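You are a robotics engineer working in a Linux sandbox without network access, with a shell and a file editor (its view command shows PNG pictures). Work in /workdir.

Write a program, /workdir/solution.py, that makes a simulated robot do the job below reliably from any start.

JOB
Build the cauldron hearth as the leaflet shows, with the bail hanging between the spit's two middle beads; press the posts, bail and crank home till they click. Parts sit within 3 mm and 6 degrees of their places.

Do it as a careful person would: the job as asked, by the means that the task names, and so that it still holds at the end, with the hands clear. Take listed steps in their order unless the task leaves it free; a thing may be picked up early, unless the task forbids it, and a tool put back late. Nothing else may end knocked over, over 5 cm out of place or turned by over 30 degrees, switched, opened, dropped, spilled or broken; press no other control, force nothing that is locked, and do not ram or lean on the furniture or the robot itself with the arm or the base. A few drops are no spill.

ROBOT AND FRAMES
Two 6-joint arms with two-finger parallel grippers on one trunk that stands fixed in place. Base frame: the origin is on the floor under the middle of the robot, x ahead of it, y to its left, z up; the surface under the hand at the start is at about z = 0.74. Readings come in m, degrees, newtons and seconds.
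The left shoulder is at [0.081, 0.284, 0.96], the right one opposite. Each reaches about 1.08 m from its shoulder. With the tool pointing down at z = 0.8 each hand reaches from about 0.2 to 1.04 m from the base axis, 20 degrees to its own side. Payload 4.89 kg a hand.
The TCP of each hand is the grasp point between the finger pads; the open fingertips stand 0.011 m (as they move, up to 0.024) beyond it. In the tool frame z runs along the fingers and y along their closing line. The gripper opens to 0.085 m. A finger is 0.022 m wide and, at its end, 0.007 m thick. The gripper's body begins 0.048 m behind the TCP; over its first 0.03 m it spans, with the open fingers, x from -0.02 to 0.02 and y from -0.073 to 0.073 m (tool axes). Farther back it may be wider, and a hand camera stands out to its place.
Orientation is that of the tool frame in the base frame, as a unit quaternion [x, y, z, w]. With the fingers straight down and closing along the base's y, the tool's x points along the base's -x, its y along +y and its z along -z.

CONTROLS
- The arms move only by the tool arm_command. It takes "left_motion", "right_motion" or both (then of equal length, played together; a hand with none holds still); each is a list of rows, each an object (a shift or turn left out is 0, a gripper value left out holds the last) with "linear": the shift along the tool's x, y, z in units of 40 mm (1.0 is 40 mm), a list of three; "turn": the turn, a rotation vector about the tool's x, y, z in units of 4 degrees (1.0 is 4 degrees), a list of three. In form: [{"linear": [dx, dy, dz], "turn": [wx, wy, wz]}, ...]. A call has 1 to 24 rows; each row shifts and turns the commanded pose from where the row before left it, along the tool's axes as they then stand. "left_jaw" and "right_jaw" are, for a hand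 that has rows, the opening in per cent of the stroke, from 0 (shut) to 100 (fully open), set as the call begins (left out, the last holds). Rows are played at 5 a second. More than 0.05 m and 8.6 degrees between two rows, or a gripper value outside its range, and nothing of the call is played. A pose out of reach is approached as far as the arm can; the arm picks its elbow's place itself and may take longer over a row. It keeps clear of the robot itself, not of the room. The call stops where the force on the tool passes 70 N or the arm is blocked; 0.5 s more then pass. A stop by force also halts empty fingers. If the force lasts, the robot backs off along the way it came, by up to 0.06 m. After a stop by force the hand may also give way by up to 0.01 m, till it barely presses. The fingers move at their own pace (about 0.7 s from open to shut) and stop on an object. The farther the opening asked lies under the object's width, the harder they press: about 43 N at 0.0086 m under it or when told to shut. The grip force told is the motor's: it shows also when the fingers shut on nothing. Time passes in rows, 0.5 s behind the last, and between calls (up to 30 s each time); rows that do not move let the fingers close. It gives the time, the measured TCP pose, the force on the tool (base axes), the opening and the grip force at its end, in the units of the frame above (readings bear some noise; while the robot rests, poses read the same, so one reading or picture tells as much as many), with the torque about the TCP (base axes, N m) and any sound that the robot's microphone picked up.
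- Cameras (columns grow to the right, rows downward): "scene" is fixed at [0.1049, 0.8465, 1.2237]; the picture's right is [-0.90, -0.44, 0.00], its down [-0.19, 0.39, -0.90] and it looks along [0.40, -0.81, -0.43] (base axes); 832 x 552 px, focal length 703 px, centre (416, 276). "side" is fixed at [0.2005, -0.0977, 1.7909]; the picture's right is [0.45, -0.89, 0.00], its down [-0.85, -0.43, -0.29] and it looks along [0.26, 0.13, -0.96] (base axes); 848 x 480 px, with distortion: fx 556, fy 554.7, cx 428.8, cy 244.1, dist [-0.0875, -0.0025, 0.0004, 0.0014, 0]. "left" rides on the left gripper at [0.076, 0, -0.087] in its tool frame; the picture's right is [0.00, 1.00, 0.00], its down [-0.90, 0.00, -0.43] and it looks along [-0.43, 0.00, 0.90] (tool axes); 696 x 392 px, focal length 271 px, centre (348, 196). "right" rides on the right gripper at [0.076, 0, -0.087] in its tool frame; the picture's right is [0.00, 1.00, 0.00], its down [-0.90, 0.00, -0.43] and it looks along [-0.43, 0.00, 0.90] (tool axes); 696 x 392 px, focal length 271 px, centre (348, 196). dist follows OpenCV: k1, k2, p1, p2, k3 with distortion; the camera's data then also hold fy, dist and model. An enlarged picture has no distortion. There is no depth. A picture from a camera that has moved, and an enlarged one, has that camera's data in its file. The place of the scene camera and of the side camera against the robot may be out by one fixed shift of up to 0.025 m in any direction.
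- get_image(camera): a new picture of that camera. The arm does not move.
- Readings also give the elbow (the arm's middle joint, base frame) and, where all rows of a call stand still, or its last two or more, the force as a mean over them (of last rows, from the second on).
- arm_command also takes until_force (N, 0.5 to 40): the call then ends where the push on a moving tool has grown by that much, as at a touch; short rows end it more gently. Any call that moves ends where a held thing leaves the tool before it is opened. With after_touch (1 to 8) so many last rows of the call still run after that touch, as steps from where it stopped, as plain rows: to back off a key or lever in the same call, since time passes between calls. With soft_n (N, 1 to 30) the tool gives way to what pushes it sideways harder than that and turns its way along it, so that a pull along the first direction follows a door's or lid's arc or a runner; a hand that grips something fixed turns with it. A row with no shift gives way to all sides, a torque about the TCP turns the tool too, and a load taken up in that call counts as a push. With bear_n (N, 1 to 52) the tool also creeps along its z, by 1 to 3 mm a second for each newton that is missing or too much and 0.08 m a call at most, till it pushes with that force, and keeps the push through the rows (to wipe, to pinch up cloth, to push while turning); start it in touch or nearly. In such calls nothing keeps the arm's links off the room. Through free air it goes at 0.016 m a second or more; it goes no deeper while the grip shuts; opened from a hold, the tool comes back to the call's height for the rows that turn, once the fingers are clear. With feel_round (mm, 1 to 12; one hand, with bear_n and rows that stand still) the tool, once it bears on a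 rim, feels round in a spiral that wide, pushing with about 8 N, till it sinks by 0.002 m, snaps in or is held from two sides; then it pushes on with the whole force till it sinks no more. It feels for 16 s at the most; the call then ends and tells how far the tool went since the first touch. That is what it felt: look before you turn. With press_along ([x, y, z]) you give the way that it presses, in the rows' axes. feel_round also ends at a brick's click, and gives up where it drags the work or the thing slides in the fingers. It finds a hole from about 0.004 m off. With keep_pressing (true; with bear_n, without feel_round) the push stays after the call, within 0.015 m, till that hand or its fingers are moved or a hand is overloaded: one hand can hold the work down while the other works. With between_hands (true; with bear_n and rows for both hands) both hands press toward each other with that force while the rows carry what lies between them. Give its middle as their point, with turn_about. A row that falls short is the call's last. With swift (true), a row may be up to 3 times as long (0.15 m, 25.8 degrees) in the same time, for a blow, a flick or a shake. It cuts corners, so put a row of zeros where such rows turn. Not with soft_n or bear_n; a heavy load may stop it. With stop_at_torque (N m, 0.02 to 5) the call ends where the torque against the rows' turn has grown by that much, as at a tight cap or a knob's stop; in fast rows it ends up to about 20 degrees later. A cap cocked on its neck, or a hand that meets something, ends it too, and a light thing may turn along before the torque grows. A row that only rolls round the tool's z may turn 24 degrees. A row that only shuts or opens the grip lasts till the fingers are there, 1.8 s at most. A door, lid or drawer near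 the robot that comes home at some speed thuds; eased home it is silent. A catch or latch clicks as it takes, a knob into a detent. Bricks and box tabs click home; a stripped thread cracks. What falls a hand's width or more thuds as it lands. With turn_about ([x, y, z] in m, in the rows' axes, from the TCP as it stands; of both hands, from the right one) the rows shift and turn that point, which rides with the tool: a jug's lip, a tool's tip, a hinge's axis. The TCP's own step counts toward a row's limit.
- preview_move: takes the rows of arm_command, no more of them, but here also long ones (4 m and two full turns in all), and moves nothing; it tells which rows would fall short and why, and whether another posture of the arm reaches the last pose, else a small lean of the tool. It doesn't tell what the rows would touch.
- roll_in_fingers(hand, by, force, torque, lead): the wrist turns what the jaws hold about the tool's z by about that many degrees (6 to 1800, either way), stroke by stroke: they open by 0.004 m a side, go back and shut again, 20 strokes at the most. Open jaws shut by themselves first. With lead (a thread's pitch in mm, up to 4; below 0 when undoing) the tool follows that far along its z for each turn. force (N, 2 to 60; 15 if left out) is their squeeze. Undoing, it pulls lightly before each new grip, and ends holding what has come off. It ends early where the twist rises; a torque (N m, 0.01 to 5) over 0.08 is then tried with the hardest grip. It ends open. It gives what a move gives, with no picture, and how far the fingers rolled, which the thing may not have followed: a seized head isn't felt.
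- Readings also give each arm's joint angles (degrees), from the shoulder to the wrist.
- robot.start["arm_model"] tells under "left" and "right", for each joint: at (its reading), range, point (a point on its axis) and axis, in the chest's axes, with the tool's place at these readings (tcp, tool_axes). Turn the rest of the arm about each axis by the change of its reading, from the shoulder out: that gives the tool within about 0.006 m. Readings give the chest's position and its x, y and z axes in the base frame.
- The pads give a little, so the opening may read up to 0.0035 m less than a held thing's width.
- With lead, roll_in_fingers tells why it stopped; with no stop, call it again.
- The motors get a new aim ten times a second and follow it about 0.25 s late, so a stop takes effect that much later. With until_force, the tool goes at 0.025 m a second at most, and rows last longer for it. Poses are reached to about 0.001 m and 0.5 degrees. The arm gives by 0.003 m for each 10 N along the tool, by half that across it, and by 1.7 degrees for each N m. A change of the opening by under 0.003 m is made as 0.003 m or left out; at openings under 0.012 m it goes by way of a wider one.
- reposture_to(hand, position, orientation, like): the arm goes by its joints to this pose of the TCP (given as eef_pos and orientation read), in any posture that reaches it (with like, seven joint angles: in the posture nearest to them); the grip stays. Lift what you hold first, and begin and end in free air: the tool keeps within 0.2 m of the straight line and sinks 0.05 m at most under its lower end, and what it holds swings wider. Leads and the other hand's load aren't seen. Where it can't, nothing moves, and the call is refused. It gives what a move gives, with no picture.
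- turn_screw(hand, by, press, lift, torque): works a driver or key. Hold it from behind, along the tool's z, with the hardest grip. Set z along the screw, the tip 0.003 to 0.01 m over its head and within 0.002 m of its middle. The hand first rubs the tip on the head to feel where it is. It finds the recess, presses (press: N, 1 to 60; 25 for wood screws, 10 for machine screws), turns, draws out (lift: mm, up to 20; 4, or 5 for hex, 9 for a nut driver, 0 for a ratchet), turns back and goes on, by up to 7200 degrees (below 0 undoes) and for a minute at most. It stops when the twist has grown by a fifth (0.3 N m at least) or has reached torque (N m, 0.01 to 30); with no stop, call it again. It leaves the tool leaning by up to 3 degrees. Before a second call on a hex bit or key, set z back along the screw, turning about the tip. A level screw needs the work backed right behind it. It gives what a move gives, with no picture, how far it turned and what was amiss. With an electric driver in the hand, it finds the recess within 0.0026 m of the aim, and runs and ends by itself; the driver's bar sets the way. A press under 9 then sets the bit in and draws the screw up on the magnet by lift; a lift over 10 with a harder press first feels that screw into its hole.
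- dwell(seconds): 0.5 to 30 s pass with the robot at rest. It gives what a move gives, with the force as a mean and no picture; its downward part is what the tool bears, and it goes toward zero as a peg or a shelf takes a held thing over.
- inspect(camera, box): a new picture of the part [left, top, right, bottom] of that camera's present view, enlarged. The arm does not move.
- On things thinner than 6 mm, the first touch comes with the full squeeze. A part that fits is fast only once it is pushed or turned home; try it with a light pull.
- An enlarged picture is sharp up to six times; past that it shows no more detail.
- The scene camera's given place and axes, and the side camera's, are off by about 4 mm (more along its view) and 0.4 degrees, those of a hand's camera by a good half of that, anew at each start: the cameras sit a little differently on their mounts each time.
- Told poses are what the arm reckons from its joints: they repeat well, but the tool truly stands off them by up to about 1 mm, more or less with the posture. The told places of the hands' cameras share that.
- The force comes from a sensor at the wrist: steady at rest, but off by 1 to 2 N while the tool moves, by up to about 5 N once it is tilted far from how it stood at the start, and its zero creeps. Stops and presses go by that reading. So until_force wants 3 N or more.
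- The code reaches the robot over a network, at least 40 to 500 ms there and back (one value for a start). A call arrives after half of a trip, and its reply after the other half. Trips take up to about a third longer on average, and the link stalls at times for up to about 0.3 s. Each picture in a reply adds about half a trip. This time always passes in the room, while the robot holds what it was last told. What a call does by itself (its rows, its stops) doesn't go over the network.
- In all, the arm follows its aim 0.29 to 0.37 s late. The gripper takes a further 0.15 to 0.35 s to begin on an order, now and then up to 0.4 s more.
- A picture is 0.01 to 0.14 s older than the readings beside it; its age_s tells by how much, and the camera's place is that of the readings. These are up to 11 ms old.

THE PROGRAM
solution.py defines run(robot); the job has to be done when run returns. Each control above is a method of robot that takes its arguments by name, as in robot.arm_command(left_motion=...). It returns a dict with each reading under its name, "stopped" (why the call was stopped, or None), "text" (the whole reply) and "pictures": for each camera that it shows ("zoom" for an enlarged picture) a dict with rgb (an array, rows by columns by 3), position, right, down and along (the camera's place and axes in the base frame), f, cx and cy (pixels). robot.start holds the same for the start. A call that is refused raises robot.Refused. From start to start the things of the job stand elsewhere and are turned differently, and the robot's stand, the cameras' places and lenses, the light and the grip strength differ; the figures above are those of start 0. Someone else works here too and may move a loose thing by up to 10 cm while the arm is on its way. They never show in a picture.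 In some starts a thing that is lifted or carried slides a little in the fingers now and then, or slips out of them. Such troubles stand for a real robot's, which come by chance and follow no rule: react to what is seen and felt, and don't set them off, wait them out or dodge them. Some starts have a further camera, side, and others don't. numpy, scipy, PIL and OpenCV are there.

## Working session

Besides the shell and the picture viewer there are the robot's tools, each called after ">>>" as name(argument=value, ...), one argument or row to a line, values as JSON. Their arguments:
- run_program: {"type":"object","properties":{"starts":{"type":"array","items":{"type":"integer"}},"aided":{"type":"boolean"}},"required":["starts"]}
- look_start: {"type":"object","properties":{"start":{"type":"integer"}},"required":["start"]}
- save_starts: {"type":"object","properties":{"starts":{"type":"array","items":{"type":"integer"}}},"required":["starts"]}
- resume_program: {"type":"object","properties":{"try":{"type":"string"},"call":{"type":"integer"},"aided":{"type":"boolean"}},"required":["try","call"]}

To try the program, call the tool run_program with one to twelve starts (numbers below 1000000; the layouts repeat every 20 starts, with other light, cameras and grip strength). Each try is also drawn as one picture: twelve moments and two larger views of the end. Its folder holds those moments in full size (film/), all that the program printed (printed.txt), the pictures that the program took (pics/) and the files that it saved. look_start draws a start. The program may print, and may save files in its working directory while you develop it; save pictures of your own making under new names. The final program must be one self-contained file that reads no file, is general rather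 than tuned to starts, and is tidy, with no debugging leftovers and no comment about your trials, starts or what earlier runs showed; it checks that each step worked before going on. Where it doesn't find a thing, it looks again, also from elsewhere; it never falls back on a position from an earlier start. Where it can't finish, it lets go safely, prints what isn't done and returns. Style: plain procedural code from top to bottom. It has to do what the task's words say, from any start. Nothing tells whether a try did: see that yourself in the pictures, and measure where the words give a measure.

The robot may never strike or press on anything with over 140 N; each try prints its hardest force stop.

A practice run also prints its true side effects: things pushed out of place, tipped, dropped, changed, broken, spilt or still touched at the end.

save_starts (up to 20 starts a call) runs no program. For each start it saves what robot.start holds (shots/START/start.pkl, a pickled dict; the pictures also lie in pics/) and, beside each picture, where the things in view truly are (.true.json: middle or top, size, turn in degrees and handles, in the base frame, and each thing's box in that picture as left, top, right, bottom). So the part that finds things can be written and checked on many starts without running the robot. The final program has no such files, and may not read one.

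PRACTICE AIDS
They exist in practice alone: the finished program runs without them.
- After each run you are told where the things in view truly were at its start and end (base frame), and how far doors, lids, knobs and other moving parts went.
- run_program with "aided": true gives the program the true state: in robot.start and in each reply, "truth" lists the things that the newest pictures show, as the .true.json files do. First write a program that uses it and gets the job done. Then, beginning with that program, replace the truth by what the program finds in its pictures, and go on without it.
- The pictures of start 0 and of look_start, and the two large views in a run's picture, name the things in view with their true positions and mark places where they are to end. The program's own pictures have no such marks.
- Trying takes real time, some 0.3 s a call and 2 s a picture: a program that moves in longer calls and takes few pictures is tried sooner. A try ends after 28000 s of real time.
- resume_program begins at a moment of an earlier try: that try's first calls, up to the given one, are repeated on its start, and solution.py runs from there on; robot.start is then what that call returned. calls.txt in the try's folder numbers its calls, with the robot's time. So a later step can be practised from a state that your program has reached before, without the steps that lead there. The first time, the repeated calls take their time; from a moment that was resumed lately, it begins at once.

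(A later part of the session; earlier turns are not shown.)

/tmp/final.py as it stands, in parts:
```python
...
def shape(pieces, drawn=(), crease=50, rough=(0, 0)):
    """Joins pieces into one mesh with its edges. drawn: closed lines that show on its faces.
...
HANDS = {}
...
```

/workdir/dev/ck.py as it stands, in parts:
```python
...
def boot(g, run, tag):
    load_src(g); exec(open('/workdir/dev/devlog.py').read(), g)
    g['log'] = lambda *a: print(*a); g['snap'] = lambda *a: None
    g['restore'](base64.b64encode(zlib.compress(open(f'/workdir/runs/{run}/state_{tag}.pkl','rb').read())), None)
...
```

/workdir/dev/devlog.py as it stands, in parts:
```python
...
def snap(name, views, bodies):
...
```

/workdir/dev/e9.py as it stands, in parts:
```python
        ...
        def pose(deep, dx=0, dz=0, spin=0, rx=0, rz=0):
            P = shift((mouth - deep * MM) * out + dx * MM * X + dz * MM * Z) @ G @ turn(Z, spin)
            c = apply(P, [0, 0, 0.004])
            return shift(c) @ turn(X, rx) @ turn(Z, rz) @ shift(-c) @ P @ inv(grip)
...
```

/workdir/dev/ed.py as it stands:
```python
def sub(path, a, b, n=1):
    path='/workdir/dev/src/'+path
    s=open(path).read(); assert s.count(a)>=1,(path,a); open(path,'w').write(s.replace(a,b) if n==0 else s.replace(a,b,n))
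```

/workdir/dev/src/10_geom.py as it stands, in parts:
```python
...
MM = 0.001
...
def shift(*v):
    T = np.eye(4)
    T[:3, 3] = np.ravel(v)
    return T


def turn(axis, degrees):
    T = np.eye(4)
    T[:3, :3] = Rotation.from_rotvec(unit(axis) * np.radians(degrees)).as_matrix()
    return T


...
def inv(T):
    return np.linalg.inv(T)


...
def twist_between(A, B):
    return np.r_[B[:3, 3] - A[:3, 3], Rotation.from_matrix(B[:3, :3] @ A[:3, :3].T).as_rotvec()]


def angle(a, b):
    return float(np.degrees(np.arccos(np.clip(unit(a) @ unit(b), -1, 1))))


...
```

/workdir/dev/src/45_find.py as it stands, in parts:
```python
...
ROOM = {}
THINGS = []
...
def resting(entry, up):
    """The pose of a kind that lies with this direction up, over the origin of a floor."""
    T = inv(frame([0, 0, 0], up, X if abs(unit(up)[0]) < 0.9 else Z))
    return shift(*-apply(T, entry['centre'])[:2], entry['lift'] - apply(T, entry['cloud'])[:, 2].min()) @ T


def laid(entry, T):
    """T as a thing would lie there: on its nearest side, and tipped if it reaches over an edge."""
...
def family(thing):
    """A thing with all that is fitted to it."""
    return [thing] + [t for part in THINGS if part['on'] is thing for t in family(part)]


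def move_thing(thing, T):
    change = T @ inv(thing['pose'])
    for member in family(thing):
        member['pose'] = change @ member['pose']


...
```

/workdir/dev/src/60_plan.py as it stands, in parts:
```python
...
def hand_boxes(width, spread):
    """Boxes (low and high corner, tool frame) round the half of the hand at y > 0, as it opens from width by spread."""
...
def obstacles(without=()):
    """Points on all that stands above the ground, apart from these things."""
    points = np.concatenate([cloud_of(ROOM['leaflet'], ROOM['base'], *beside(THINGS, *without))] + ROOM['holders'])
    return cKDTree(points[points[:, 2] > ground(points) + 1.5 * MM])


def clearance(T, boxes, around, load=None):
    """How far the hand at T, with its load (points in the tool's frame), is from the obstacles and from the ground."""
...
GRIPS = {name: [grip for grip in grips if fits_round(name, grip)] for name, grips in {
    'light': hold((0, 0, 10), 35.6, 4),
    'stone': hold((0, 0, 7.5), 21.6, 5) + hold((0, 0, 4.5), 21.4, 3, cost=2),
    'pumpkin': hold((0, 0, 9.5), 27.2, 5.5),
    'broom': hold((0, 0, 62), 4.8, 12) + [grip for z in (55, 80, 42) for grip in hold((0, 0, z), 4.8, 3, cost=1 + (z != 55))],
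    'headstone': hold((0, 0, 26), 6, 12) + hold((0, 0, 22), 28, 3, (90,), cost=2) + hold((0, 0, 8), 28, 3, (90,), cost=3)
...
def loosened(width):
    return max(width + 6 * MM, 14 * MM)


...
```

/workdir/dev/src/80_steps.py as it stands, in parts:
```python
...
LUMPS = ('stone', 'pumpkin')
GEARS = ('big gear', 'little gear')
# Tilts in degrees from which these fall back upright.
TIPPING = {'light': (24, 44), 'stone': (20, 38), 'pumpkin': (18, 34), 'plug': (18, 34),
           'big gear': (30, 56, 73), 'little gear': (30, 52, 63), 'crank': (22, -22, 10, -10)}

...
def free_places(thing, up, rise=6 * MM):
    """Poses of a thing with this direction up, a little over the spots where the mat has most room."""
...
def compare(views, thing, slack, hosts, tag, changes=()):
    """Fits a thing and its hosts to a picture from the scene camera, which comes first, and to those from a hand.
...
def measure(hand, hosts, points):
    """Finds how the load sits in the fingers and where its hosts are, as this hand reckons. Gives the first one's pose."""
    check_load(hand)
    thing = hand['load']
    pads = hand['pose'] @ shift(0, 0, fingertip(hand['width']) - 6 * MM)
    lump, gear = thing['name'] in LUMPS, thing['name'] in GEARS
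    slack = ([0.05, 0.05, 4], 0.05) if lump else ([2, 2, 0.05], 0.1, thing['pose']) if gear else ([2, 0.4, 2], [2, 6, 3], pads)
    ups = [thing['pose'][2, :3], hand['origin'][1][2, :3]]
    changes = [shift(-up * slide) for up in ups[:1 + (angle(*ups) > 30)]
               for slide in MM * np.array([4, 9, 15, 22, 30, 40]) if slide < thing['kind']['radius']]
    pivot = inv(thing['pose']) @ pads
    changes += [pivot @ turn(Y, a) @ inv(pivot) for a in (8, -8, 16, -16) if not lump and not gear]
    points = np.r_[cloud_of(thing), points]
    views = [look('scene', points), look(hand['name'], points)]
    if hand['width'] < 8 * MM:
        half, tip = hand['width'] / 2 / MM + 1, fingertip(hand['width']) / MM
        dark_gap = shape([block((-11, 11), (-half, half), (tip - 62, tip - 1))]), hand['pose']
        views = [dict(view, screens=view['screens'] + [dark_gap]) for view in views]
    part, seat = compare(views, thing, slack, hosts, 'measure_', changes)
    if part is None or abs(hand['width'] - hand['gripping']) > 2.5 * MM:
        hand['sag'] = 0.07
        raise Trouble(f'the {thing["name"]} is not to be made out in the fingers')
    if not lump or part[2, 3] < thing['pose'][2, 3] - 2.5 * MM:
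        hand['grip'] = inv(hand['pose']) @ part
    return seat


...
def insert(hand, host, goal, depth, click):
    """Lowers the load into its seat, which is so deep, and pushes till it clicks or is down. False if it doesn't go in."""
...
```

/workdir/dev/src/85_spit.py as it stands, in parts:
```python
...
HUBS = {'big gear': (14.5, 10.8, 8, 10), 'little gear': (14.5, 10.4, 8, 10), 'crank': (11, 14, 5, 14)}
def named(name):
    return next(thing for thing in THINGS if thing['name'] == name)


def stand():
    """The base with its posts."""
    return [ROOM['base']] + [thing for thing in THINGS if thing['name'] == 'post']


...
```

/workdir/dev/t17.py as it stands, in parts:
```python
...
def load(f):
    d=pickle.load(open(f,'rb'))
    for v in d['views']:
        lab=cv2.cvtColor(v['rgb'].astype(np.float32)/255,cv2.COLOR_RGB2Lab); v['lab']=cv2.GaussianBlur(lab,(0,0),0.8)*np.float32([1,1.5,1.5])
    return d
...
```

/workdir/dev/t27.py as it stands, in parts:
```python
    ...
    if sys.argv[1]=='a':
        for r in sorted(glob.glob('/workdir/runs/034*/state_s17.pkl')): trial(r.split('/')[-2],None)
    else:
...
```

```bash
cd /workdir/dev; cat > t28.py <<'E'
import sys,time; sys.path.insert(0,'/workdir/dev')
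from ck import *
g={}; boot(g,'034_start121','s17'); globals().update({k:v for k,v in g.items() if not k.startswith('__')})
crank=named('crank'); base=ROOM['base']; hand=HANDS['right']; e=crank['kind']
move_thing(crank,laid(e,shift(0.40,-0.26,0)@turn(Z,0)@resting(e,e['rests'][3])))
around=obstacles(family(crank)); pose=crank['pose']
print(len(GRIPS['crank']))
for up in e['rests'][:2]:
  place=free_places(crank,up)[0]; rows=[]
  for gr in GRIPS['crank']:
    T=pose@gr['tool']; U=place@gr['tool']; w=gr['width']
    a,b=angle(T[:3,2],-Z),angle(U[:3,2],-Z)
    if a<66 and b<66:
        c1=clearance(T,hand_boxes(w,loosened(w+4*MM)-w),around)[1]; c2=clearance(U,hand_boxes(w,loosened(w)-w),around)[1]
        rows.append((round(min(c1,c2)/MM,1),round(w/MM,1),round(a),round(b),round(c1/MM,1),round(c2/MM,1),round(gr['cost'],1)))
  print(len(rows),sorted(rows)[::-1][:6])
E
python3 t28.py
```

```text
2366
198 [(np.float64(-0.3), 31.0, 61, 32, np.float64(-0.3), np.float64(1.0), 12.9), (np.float64(-0.7), 31.0, 49, 43, np.float64(0.9), np.float64(-0.7), 12.9), (np.float64(-0.9), 31.0, 61, 32, np.float64(-0.9), np.float64(0.1), 11.3), (np.float64(-1.0), 31.0, 38, 55, np.float64(-1.0), np.float64(2.7), 13.4), (np.float64(-1.4), 31.0, 61, 32, np.float64(-1.4), np.float64(-0.9), 10.7), (np.float64(-1.5), 31.0, 49, 43, np.float64(0.2), np.float64(-1.5), 11.3)]
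198 [(np.float64(-0.3), 31.0, 61, 32, np.float64(-0.3), np.float64(1.0), 12.9), (np.float64(-0.9), 31.0, 61, 32, np.float64(-0.9), np.float64(0.1), 11.3), (np.float64(-1.0), 31.0, 38, 55, np.float64(-1.0), np.float64(2.7), 13.4), (np.float64(-1.4), 31.0, 61, 32, np.float64(-1.4), np.float64(-0.9), 10.7), (np.float64(-1.7), 31.0, 49, 43, np.float64(0.9), np.float64(-1.7), 12.9), (np.float64(-1.9), 31.0, 61, 32, np.float64(4.8), np.float64(-1.9), 13.4)]
```

```bash
cd /workdir/dev; python3 - <<'E'
from ed import sub
sub('80_steps.py', ''''crank': (22, -22, 10, -10)}''', ''''crank': (22, -22, 10, -10, 115, -115)}''')
sub('80_steps.py', '''# Tilts in degrees from which these fall back upright.''', '''# Tilts in degrees from which these fall back upright or, past 90, onto their side.''')
E
sed -i "s/for r in sorted(glob.glob('\/workdir\/runs\/034\*\/state_s17.pkl')):/for r in sorted(glob.glob('\/workdir\/runs\/02*\/state_s17.pkl'))[-12:]:/" t27.py
export OMP_NUM_THREADS=1 OPENBLAS_NUM_THREADS=1; (timeout 300 python3 t27.py a > /tmp/ta.txt 2>&1 &  timeout 200 python3 t27.py b > /tmp/tb.txt 2>&1; wait); cat /tmp/ta.txt /tmp/tb.txt | cut -c5-220 | tail -24
```

```text
try: plan=plan_for(crank,goals,[hand])
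          ~~~~~~~~^^^^^^^^^^^^^^^^^^^^
le "/workdir/dev/src/80_steps.py", line 64, in plan_for
if not plan and plan_grip(thing, places, free, np.inf):
                ~~~~~~~~~^^^^^^^^^^^^^^^^^^^^^^^^^^^^^
le "/workdir/dev/src/60_plan.py", line 258, in plan_grip
cost, k = best_of(hand, options, hand_boxes(width, loosened(width + 4 * MM) - width), around)
          ~~~~~~~^^^^^^^^^^^^^^^^^^^^^^^^^^^^^^^^^^^^^^^^^^^^^^^^^^^^^^^^^^^^^^^^^^^^^^^^^^^^
le "/workdir/dev/src/60_plan.py", line 223, in best_of
joints = joints_for(hand, T, spare=spare) if (room > least).all() and cost < best[0] else None
         ~~~~~~~~~~^^^^^^^^^^^^^^^^^^^^^^
le "/workdir/dev/src/50_arm.py", line 76, in joints_for
if spare and any(length(twist_between(T, P) * [1, 1, 1, 0.1, 0.1, 0.1]) < 0.03 for P in hand['barred']):
                                                                                        ~~~~^^^^^^^^^^
rror: 'barred'
start121 (3, 0, -30, -125) 18s r w31 c13.0 pick38 put29 tilt115 | r w31 c10.0 pick12 put56 tilt22 | r w14 c5.0 pick36 put54 DIRECT roll0
start124 (3, 70, -40, -130) 10s r w31 c14.3 pick38 put29 tilt115 | r w31 c10.0 pick12 put56 tilt22 | r w14 c5.2 pick36 put54 DIRECT roll0
start127 (3, 160, -90, -150) 11s r w31 c13.1 pick26 put41 tilt115 | r w31 c11.0 pick12 put56 tilt22 | r w14 c4.8 pick36 put54 DIRECT roll0
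start122 (3, 250, -20, -122) 16s NONE
start121 (2, 20, -30, -125) 0s r w14 c12.0 pick36 put54 DIRECT roll0
start124 (2, 110, -40, -130) 0s r w14 c5.0 pick36 put54 DIRECT roll0
start127 (2, 200, -90, -150) 4s r w14 c4.5 pick0 put22 tilt22 | r w14 c4.7 pick36 put54 DIRECT roll0
start122 (2, 290, -20, -122) 43s NONE
start123 (0, 290, -20, -122) 31s NONE
```

```bash
cd /workdir/dev; cat eD.py; ./mks 034_start121 s17 17
```

```text
# drop test: every part is let go once on its way
_travel, CHANCE = travel, np.random.default_rng()
def travel(hand, T, opening=None):
    import sys
    thing = hand['load']
    key = 'dropped%d' % len(carried(hand))
    if thing and not thing.get(key) and sys._getframe(1).f_code.co_name in ('line_up', 'hook') :
        thing[key] = True
        if CHANCE.random() < DROPS.get(carried(hand)[-1]['name'], 0):
            poses = route(hand, T, hand['width'], (0.045, 0.03, 0.012)[min(2, len(carried(hand)))])
            if poses:
                k = int(CHANCE.integers(len(poses)))
                if k: play(hand, poses[:k])
                play(hand, (poses[k:] + poses[-1:] * 3)[:3], hand['width'] + 0.008)
                P = poses[min(k + 1, len(poses) - 1)] @ hand['grip']
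                log('DROP', carried(hand)[-1]['name'], k, len(poses), 'at', apply(inv(ROOM['base']['pose']), P[:3, 3]), 'tilt', round(angle(P[:3, 2], Z)))
                play(hand, [hand['aim']] * 2); play(hand, line(hand, at(0, 0, 150 if thing['name'] in ('post', 'broom') else 50) @ hand['aim'], 0.03), hand['width'] + 0.004); set_jaw(hand, 0)
                DEV['shot'] = thing['name']
                raise Trouble('dropped on purpose')
    return _travel(hand, T, opening)
_look_round = look_round
def look_round():
    if DEV.get('shot'):
        snap('dropped_' + DEV.pop('shot'), [look('scene', apply(ROOM['mat']['pose'], [[-0.26, -0.33, 0], [-0.26, 0.33, 0], [0.05, 0.3, 0], [0.05, -0.3, 0.15]]), 0)], [])
    return _look_round()
_push_along = push_along
def push_along(hand, thing, distance, click):
    if hand['load'] and not thing.get('shortened') and CHANCE.random() < SHORT:
        thing['shortened'] = True; distance -= 4.5 * MM; log('SHORTENED')
    return _push_along(hand, thing, distance, click)
def run(robot):
    robot = Counted(robot); connect(robot); survey(); checkpoint('survey')
    for k, step in enumerate(leaflet()[:LAST]):
        log('STEP', step[0])
        try:
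            attempt(*step[1:])
        except Trouble as trouble:
            log('FAILED', step[0], trouble); print('FAILED', step[0], trouble)
            checkpoint(f'f{k + 1}')
            for hand in HANDS.values():
                try: get_clear(hand, False)
                except Trouble: pass
            if k >= 10 and step[0] not in ('big gear', 'little gear'): break
            for t in lost() or [nearest_loose(step[0], ROOM['base']['pose'][:3, 3])]: t['on'] = ROOM['mat']
        checkpoint(f's{k + 1}')
    for hand in HANDS.values(): get_clear(hand, False)
2331 ../solution.py
[1177s c632] CHECKPOINT s17
agent 165868 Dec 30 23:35 
```

>>> resume_program(
  try="034_start121",
  call=632,
)

```text
start 121: the program ran to its end; ended at 1479 s after 144 calls; force stops 0; side effects: none; picture: runs/039_start121/film.png
truly, at the start (base frame, m): hearth base middle [0.482, -0.021, 0.757], turned -88.0 degrees; fire light middle [0.605, 0.288, 0.762], turned -104.0 degrees; hearth stone middle [0.308, 0.312, 0.753], turned 152.0 degrees; hearth stone middle [0.52, 0.249, 0.753], turned 86.0 degrees; hearth stone middle [0.589, 0.238, 0.753], turned -179.0 degrees; hearth stone middle [0.346, 0.173, 0.753], turned 165.0 degrees; hearth stone middle [0.634, 0.221, 0.753], turned -163.0 degrees; small pumpkin middle [0.364, 0.113, 0.758], turned -10.0 degrees; small pumpkin middle [0.464, 0.134, 0.758], turned 57.0 degrees; toy broom middle [0.55, 0.206, 0.792], turned -88.0 degrees; headstone middle [0.548, 0.271, 0.771], turned -88.0 degrees; lugged cauldron middle [0.458, -0.197, 0.769], turned 2.0 degrees; potion plug middle [0.373, -0.262, 0.77], turned 62.0 degrees; beaded spit middle [0.348, -0.038, 0.762], turned -178.0 degrees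; big spit gear middle [0.31, -0.182, 0.751], turned 179.0 degrees; little spit gear middle [0.471, -0.373, 0.751], turned -6.0 degrees
truly, at the end (base frame, m): hearth base middle [0.482, -0.02, 0.757], turned -88.0 degrees; fire light middle [0.481, -0.02, 0.773], turned -134.0 degrees; hearth stone middle [0.495, -0.054, 0.769], turned -157.0 degrees; hearth stone middle [0.492, 0.015, 0.769], turned 2.0 degrees; hearth stone middle [0.452, 0.001, 0.769], turned 161.0 degrees; hearth stone middle [0.518, -0.018, 0.769], turned 162.0 degrees; hearth stone middle [0.453, -0.042, 0.769], turned 150.0 degrees; small pumpkin middle [0.439, -0.097, 0.774], turned -16.0 degrees; small pumpkin middle [0.433, 0.055, 0.774], turned 48.0 degrees; toy broom middle [0.524, 0.058, 0.808], turned -110.0 degrees; headstone middle [0.533, -0.09, 0.777], turned -88.0 degrees; lugged cauldron middle [0.482, -0.019, 0.828], turned 2.0 degrees; potion plug middle [0.482, -0.019, 0.84], turned 94.0 degrees; beaded spit middle [0.482, -0.031, 0.894], turned 176.0 degrees; big spit gear middle [0.484, -0.1, 0.893], turned 2.0 degrees; little spit gear middle [0.485, -0.11, 0.893], turned -178.0 degrees
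Trying again, as the crank is not to be made out in the fingers.
```

```bash
cd /workdir; cut -c1-170 runs/039_start121/log.txt | head -60; ls runs/039_start121/*.jpg | xargs -n1 basename | tr '\n' ' '
```

```text
[0s c632] STEP crank
[1191s c636] refit crank 0.87 0.54 moved [-0.313 -0.09   0.027] tilt 90.0 1 
[1194s c637] grip crank right cost 12.16 tilt 12 [ 0.528 -0.207  0.772] in part [ 0.17  -0.963 -0.208] 0.030600000000000002
[1201s c641] floor [-0.2  0.2 -2.1  0.   0.1  0. ] [-1.  -0.8  0.5]
[1203s c643] closed 0.0308 39.7 [-1.25 -0.67  0.57] [-0.196  0.209 -0.833]
[1206s c644] put down crank [ 0.458 -0.317  0.754] tilt 22 tool 56
[1218s c649]   let go at [ 0.1 -0.2 -1.8 -0.1  0.1  0.1] 2.3
[1232s c658] refit crank 0.9 0.68 moved [-2.316 -2.441  0.002] tilt 0.3 1 
[1237s c661] grip crank right cost 4.89 tilt 36 [ 0.46  -0.321  0.774] in part [ 0.588 -0.    -0.809] 0.014
[1244s c665] closed 0.0141 38.8 [-1.13 -0.31 -0.3 ] [ 0.118 -0.538 -0.069]
[1262s c674] measure_ crank [0.56 0.21] [0.55 0.57] part [-0.7  1.4  2.4  5.4  1.7 -0.1] host [-0.5 -2.8 -0.7 -0.2  0.1 -0. ] 2 13
[1270s c677] measure_ crank [0.57 0.3 ] [0.43 0.52] part [-0.7 -0.3 -2.3 -8.9  3.6  3.3] host [ 0.5 -0.8 -0.4 -0.1  0.1 -0.1] 2 13
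[1277s c680] measure_ crank [0.5  0.11] [0.52 0.27] part [-0.9 -0.8  0.7  2.   3.   4.1] host [ 0.4  1.7  0.1  0.4 -0.3  0. ] 0 13
[1277s c680] TROUBLE the crank is not to be made out in the fingers ['attempt', 'slide_on', 'start_on', 'line_up', 'measure']
[1289s c684] put down crank [ 0.348 -0.187  0.75 ] tilt 0 tool 33
[1301s c687]   let go at [ 0.2  0.2 -4.6  0.2 -0.1 -0. ] 6.6
[1347s c717] still pumpkin [0.92 0.65 0.91 0.99] 0.58
[1347s c717] still pumpkin [0.66 0.97 0.85 0.95] 0.53
[1347s c717] still broom [0.79 0.77 0.89 0.9 ] 0.58
[1347s c717] refit crank 0.83 0.5 moved [ 3.977  1.603 -0.004] tilt 0.1 1 
[1347s c717] still headstone [0.53 0.68 0.8  0.62] 0.34
[1347s c717] still stone [0.64 0.85] 0.64
[1347s c717] still stone [0.75] 0.65
[1347s c717] still stone [0.67 0.87 0.57 0.73] 0.7
[1347s c717] still stone [0.58] 0.66
[1347s c717] still stone [0.6  0.69 0.54] 0.71
[1363s c724] refit crank 0.98 0.49 moved [-0.162 -0.105  0.051] tilt 0.3 1 
[1365s c725] grip crank right cost 4.77 tilt 36 [ 0.348 -0.181  0.774] in part [ 0.588 -0.    -0.809] 0.014
[1372s c729] closed 0.0141 38.9 [-1.26 -0.79 -0.71] [0.105 0.074 0.28 ]
[1386s c737] measure_ crank [0.79 0.65] [0.59 0.53] part [-0.7 -1.4 -0.4  0.1 -0.1  0.6] host [-0.8 -0.9  0.1  0.1  0.1 -0.1] 0 13
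[1395s c740] measure_ crank [0.75 0.69] [0.64 0.47] part [ 0.4 -0.1 -0.1  0.2  0.2  0.1] host [ 0.   0.2 -0.   0.1  0.1 -0. ] 1 13
[1406s c744] measure_ crank [0.75 0.66] [0.62 0.47] part [-0.2  0.4  0.3  0.5 -0.   0.2] host [-0.3  0.6  0.1  0.2  0.2 -0. ] 0 13
[1406s c744] threaded 6.0
[1425s c749]   push 8.1 [0. 0. 0.] [0. 0. 0.] 0.0 False
[1426s c750]   push 6.9 [ 0.2  0.  -0.2] [0. 0. 0.] 0.4 False
[1428s c751]   push 4.8 [ 0.1  0.  -0. ] [0. 0. 0.] 1.2 False
[1429s c752]   push 4.5 [ 0.1  0.  -0.4] [-0.1 -0.4  0. ] 5.7 False
[1430s c753]   push 4.5 [-0.3 -0.  -0.1] [-0.4 -0.7 -0.3] 9.4 False
[1432s c754]   push 4.1 [-0.5 -0.  -0.2] [ 0.  -1.9 -0.6] 14.3 False
[1433s c755]    SOUND heard: snap ['stopped', 'text', 'time_s', 'heard', 'pictures']
[1433s c755]   push 3.5 [-0.4 -0.  -0.4] [-0.1 -1.9 -0.6] 16.2 True
[1455s c766] sits_ spit [0.88 0.91] [0.75 0.68] part [ 0.1  2.6  0.3 -0.3  7.8 -0.1] host [0.1 1.6 0.2 0.  0.1 0.3] 1 2
[1455s c766] SITS spit [-0.2  1.   0.2 -0.4  7.8 -0.4]
[1455s c768] sits_ crank [0.76 0.79] [0.92 0.94] part [-0.5 -0.   0.1  0.1 -0.1 -0.5] host [ 0.1 -0.   0.3 -0.3  0.  -0.6] 0 18
[1455s c768] SITS crank [ 0.4  0.  -0.6  0.3 -0.1  0.1]
[1455s c768] ON SPIT crank -0.0 0.2 True
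[1455s c768] CHECKPOINT s18
001_refit_crank.jpg 002_refit_crank.jpg 003_measure_crank.jpg 004_measure_crank.jpg 005_measure_crank.jpg 006_refit_crank.jpg 007_measure_crank.jpg 008_measure_crank.jpg 009_measure_crank.jpg 010_sits_spit.jpg 011_sits_crank.jpg 
```

```bash
cd /workdir/runs/039_start121; python3 -c "
import cv2,numpy as np
ims=[cv2.imread(f) for f in ('002_refit_crank.jpg','003_measure_crank.jpg','005_measure_crank.jpg','007_measure_crank.jpg')]
w=max(i.shape[1] for i in ims)
cv2.imwrite('/tmp/a.png',np.vstack([np.pad(i,((0,0),(0,w-i.shape[1]),(0,0))) for i in ims]))"
```

```text
(no output)
```

View /tmp/a.png

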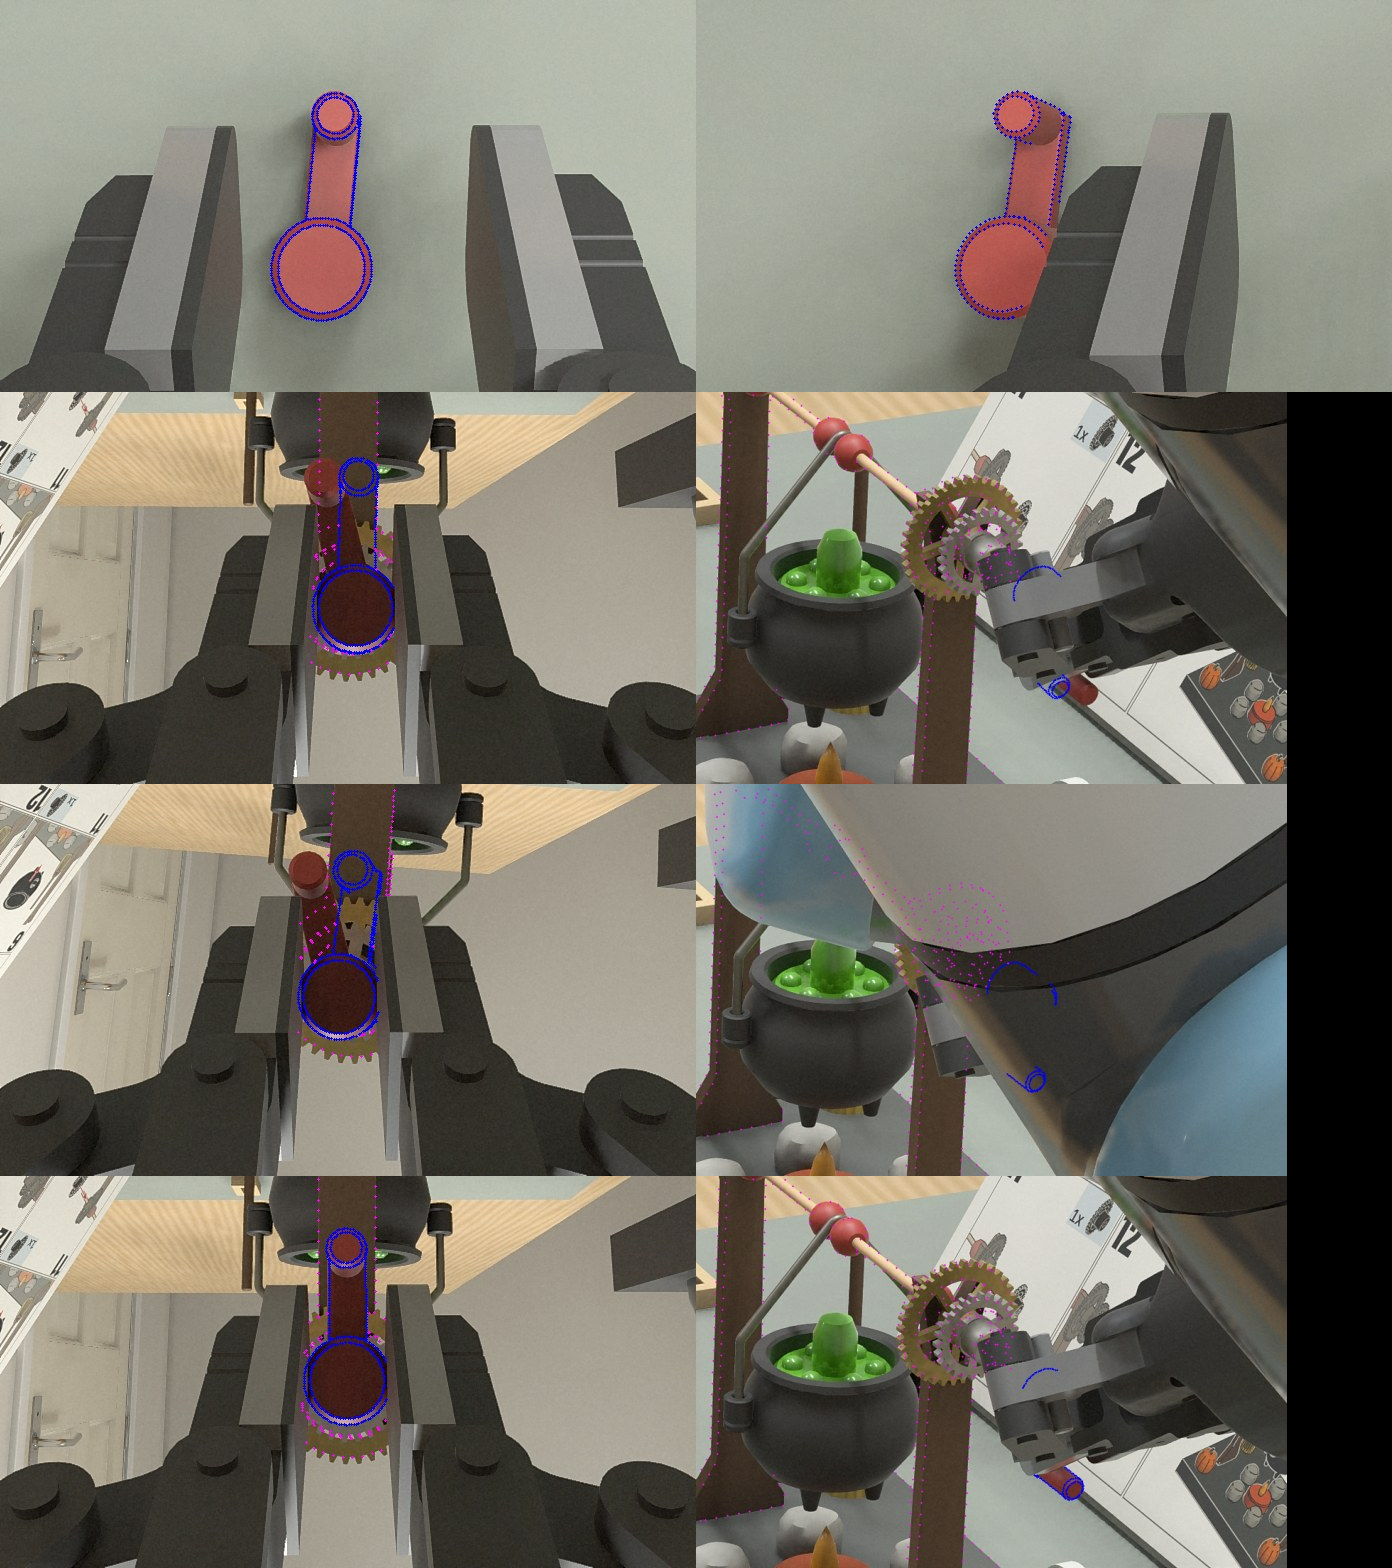

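```bash
cd /workdir/dev; python3 - <<'E'
from ed import sub
sub('80_steps.py', '''    lump, gear = thing['name'] in LUMPS, thing['name'] in GEARS
    slack = ([0.05, 0.05, 4], 0.05) if lump else ([2, 2, 0.05], 0.1, thing['pose']) if gear else ([2, 0.4, 2], [2, 6, 3], pads)
    ups = [thing['pose'][2, :3], hand['origin'][1][2, :3]]
''', '''    ups = [thing['pose'][2, :3], hand['origin'][1][2, :3]]
''')
sub('80_steps.py', '''    pivot = inv(thing['pose']) @ pads
    changes += [pivot @ turn(Y, a) @ inv(pivot) for a in (8, -8, 16, -16) if not lump and not gear]
''', '''    if thing['name'] in LUMPS:
        slack = [0.05, 0.05, 4], 0.05
    elif thing['name'] in GEARS:
        slack = [2, 2, 0.05], 0.1, thing['pose']
    elif thing['name'] == 'crank':
        slack = [2, 2, 0.05], [0.1, 0.1, 10], thing['pose']
        changes += [turn(Z, a) for a in (10, -10, 20, -20, 30, -30)]
    else:
        slack, pivot = ([2, 0.4, 2], [2, 6, 3], pads), inv(thing['pose']) @ pads
        changes += [pivot @ turn(Y, a) @ inv(pivot) for a in (8, -8, 16, -16)]
''')
sub('80_steps.py', '''    if not lump or part[2, 3]''', '''    if thing['name'] not in LUMPS or part[2, 3]''')
E
sed -n '/^def measure/,/^def round_about/p' src/80_steps.py; sed -n '/^def lay_in_forks/,/^def push_along/p' src/85_spit.py; grep -n "def as_view" -A14 src/*.py; grep -n "^def body" -A12 src/*.py
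```

```text
def measure(hand, hosts, points):
    """Finds how the load sits in the fingers and where its hosts are, as this hand reckons. Gives the first one's pose."""
    check_load(hand)
    thing = hand['load']
    pads = hand['pose'] @ shift(0, 0, fingertip(hand['width']) - 6 * MM)
    ups = [thing['pose'][2, :3], hand['origin'][1][2, :3]]
    changes = [shift(-up * slide) for up in ups[:1 + (angle(*ups) > 30)]
               for slide in MM * np.array([4, 9, 15, 22, 30, 40]) if slide < thing['kind']['radius']]
    if thing['name'] in LUMPS:
        slack = [0.05, 0.05, 4], 0.05
    elif thing['name'] in GEARS:
        slack = [2, 2, 0.05], 0.1, thing['pose']
    elif thing['name'] == 'crank':
        slack = [2, 2, 0.05], [0.1, 0.1, 10], thing['pose']
        changes += [turn(Z, a) for a in (10, -10, 20, -20, 30, -30)]
    else:
        slack, pivot = ([2, 0.4, 2], [2, 6, 3], pads), inv(thing['pose']) @ pads
        changes += [pivot @ turn(Y, a) @ inv(pivot) for a in (8, -8, 16, -16)]
    points = np.r_[cloud_of(thing), points]
    views = [look('scene', points), look(hand['name'], points)]
    if hand['width'] < 8 * MM:
        half, tip = hand['width'] / 2 / MM + 1, fingertip(hand['width']) / MM
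        dark_gap = shape([block((-11, 11), (-half, half), (tip - 62, tip - 1))]), hand['pose']
        views = [dict(view, screens=view['screens'] + [dark_gap]) for view in views]
    part, seat = compare(views, thing, slack, hosts, 'measure_', changes)
    if part is None or abs(hand['width'] - hand['gripping']) > 2.5 * MM:
        hand['sag'] = 0.07
        raise Trouble(f'the {thing["name"]} is not to be made out in the fingers')
    if thing['name'] not in LUMPS or part[2, 3] < thing['pose'][2, 3] - 2.5 * MM:
        hand['grip'] = inv(hand['pose']) @ part
    return seat


def round_about(T):
def lay_in_forks(hand):
    base = ROOM['base']
    T = line_up(hand, stand(), AXLE, 0.016 * Z)
    touch(hand, at(0, 0, 0.5) @ T, 3, MM)
    log('down', tw(T, hand['pose']), DEV['text'])
    let_go(hand, base, base['pose'] @ AXLE, 0.045 * Z)


def hang(spit, cauldron):
    """Lays the spit in the forks with the cauldron on it, and sees that both sit right."""
    base, hands = ROOM['base'], list(HANDS.values())
    goals, idle = [base['pose'] @ AXLE], not any(hand['load'] for hand in hands)
    THINGS[:] = beside(THINGS, *family(cauldron)[1:])
    cauldron.update(name='full cauldron', kind=KINDS['full cauldron'])
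    if idle and crossing(spit, cauldron) is not None and cauldron['pose'][2, 3] > base['pose'][2, 3] + 0.035:
        cauldron['on'] = spit
    elif idle:
        if 'holder' not in spit['kind'] and not spit['on']:
            # Off the mat only the fingertips get it, and they do not bear the cauldron. The forks allow a deeper grip.
            lay_in_forks(take(spit, goals, hands))
        plans = sorted(filter(None, (plan_grip(spit, goals, [hand]) for hand in hands)), key=lambda plan: plan['cost'])
        hands = [make_room(cauldron, [(plan['hand'], inv(plan['tool'])) for plan in plans])] if plans else hands
    hand = take(spit, goals, hands)
    if not cauldron['on']:
        hook(hand, cauldron)
    lay_in_forks(hand)
    hanging = [base['pose'] @ at(0, 0, 42.5) @ spin for spin in alike('full cauldron')]
    move_thing(cauldron, min(hanging, key=lambda P: length(twist_between(P, cauldron['pose']))))
    for thing in (cauldron, spit):
        error = misplacement(hand, thing, stand())
        if error is None or length(error[:3]) > 3 * MM or thing is cauldron and length(error[3:]) > np.radians(6):
            spit['on'] = cauldron['on'] = None
            raise Trouble(f'the {thing["name"]} is not in its place')
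    return spit


def push_along(hand, thing, distance, click):
src/40_fit.py:4:def as_view(picture, camera):
src/40_fit.py-5-    told = shift(picture['position'])
src/40_fit.py-6-    axes = np.column_stack([picture['right'], picture['down'], picture['along']])
src/40_fit.py-7-    told[:3, :3] = Rotation.from_matrix(axes).as_matrix()
src/40_fit.py-8-    lab = cv2.cvtColor(picture['rgb'].astype(np.float32) / 255, cv2.COLOR_RGB2Lab)
src/40_fit.py-9-    return dict(pose=told @ camera['correction'], told=told, camera=camera, f=picture['f'], rgb=picture['rgb'],
src/40_fit.py-10-                centre=np.array([picture['cx'], picture['cy']]) - 0.5,
src/40_fit.py-11-                lab=cv2.GaussianBlur(lab, (0, 0), 0.8) * np.float32([1, 1.5, 1.5]), screens=[])
src/40_fit.py-12-
src/40_fit.py-13-
src/40_fit.py-14-def project(view, points):
src/40_fit.py-15-    """Pixels and depths of points of the base frame."""
src/40_fit.py-16-    c = apply(inv(view['pose']), points)
src/40_fit.py-17-    return c[..., :2] / np.maximum(c[..., 2:], 1e-3) * view['f'] + view['centre'], c[..., 2]
src/40_fit.py-18-
src/40_fit.py:97:def body(form, T, slack_mm, slack_degrees, axes=None, only_in=None):
src/40_fit.py-98-    """A shape to be fitted, with how far it may be off along and about the axes of a pose, or else the base frame's."""
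src/40_fit.py-99-    axes = shift(T[:3, 3]) if axes is None else axes
src/40_fit.py-100-    slack = np.r_[np.ones(3) * slack_mm * MM, np.radians(np.ones(3) * slack_degrees)]
src/40_fit.py-101-    carry = np.eye(6)
src/40_fit.py-102-    carry[:3, 3:] = np.cross(np.eye(3), axes[:3, 3] - T[:3, 3]).T
src/40_fit.py-103-    carry = np.kron(np.eye(2), axes[:3, :3].T) @ carry / slack[:, None]
src/40_fit.py-104-    return dict(form=form, pose=T, guess=T, trust=carry.T @ carry, only_in=only_in)
src/40_fit.py-105-
src/40_fit.py-106-
src/40_fit.py-107-def merit(item):
src/40_fit.py-108-    """The score of a fitted body, less something if it has strayed by over three times its slack."""
src/40_fit.py-109-    stray = twist_between(item['guess'], item['pose'])
```

```bash
cd /workdir/dev; cat > t29.py <<'E'
import sys,time; sys.path.insert(0,'/workdir/dev')
from ck import *
g={}; boot(g,'034_start121','s17'); globals().update({k:v for k,v in g.items() if not k.startswith('__')})
crank=named('crank'); spit=named('spit'); hand=HANDS['right']
hosts=stand()+[spit]+[p for p in THINGS if p['on'] is spit and p['name'] in HUBS]
tool=[gr for gr in GRIPS['crank']][0]['tool']
for n in ('003','004','005','007','008','009'):
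    d=pickle.load(open(f'/workdir/runs/039_start121/{n}_measure_crank.pkl','rb'))
    views=[]
    for v in d['views'][::-1]:
        lab=cv2.cvtColor(v['rgb'].astype(np.float32)/255,cv2.COLOR_RGB2Lab)
        views.append(dict(v,lab=cv2.GaussianBlur(lab,(0,0),0.8)*np.float32([1,1.5,1.5]),screens=v['screens'][:2]))
    H=d['hands']['right']['pose']; crank['pose']=H@inv(tool); ROOM['base']['pose']=ROOM['base']['pose']
    ups=[crank['pose'][2,:3],Z]
    ch=[shift(-up*s) for up in ups for s in MM*np.array([4,9,15]) if s<crank['kind']['radius']]+[turn(Z,a) for a in (10,-10,20,-20,30,-30)]
    part,seat=compare(views,crank,([2,2,0.05],[0.1,0.1,10],crank['pose']),hosts,n,ch)
    print('   in part frame',np.round(twist_between(np.eye(4),inv(crank['pose'])@part)*np.array([1e3]*3+[57.3]*3),1))
E
export OMP_NUM_THREADS=1 OPENBLAS_NUM_THREADS=1; python3 t29.py 2>&1 | cut -c1-170
```

```text
003 crank [0.79 0.36] [0.65 0.56] part [ -0.6  -0.    0.6   0.6 -13.3   0.1] host [-0.4 -2.1 -0.2 -0.   0.1 -0.2] 11 15
   in part frame [-0.6 -0.6  0.  -0.   0.  13.3]
004 crank [0.81 0.71] [0.5  0.49] part [ -0.4  -0.    0.3   0.6 -13.4   1.4] host [ 0.1  2.6 -0.3 -0.   0.   0.1] 11 15
   in part frame [-0.3 -0.4  0.  -0.   0.  13.5]
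005 crank [0.76 0.07] [0.7  0.28] part [ -0.4  -0.    0.5  -0.3 -13.6  -0.6] host [ 0.4  0.1  0.6  0.6 -0.2  0. ] 11 15
   in part frame [-0.5 -0.3  0.  -0.   0.  13.6]
007 crank [0.79 0.61] [0.57 0.53] part [-0.7 -0.1 -0.5  0.  -0.4  0. ] host [-0.3 -0.5  0.   0.   0.1 -0.2] 0 15
   in part frame [ 0.5 -0.7  0.  -0.   0.   0.4]
008 crank [0.77 0.68] [0.6  0.48] part [-0.2 -0.1 -0.6  0.  -0.1  0. ] host [ 0.1  0.   0.   0.1  0.  -0. ] 1 15
   in part frame [ 0.6 -0.2  0.1 -0.   0.   0.1]
009 crank [0.76 0.64] [0.64 0.53] part [-0.4 -0.  -0.5  0.1 -0.1  0. ] host [-0.3  0.2  0.1  0.2  0.2 -0. ] 1 15
   in part frame [ 0.5 -0.4  0.  -0.   0.   0.1]
```

```bash
cd /workdir/dev; python3 final.py; cp -r src old/src_040; cp ../solution.py old/final_040.py; cd ..; python3 -c "import solution; print('ok')"; rm -rf __pycache__; grep -c "log(\|snap(" solution.py
```

```text
unused globals: []
lines 2230 over 130: 0
ok
4
```

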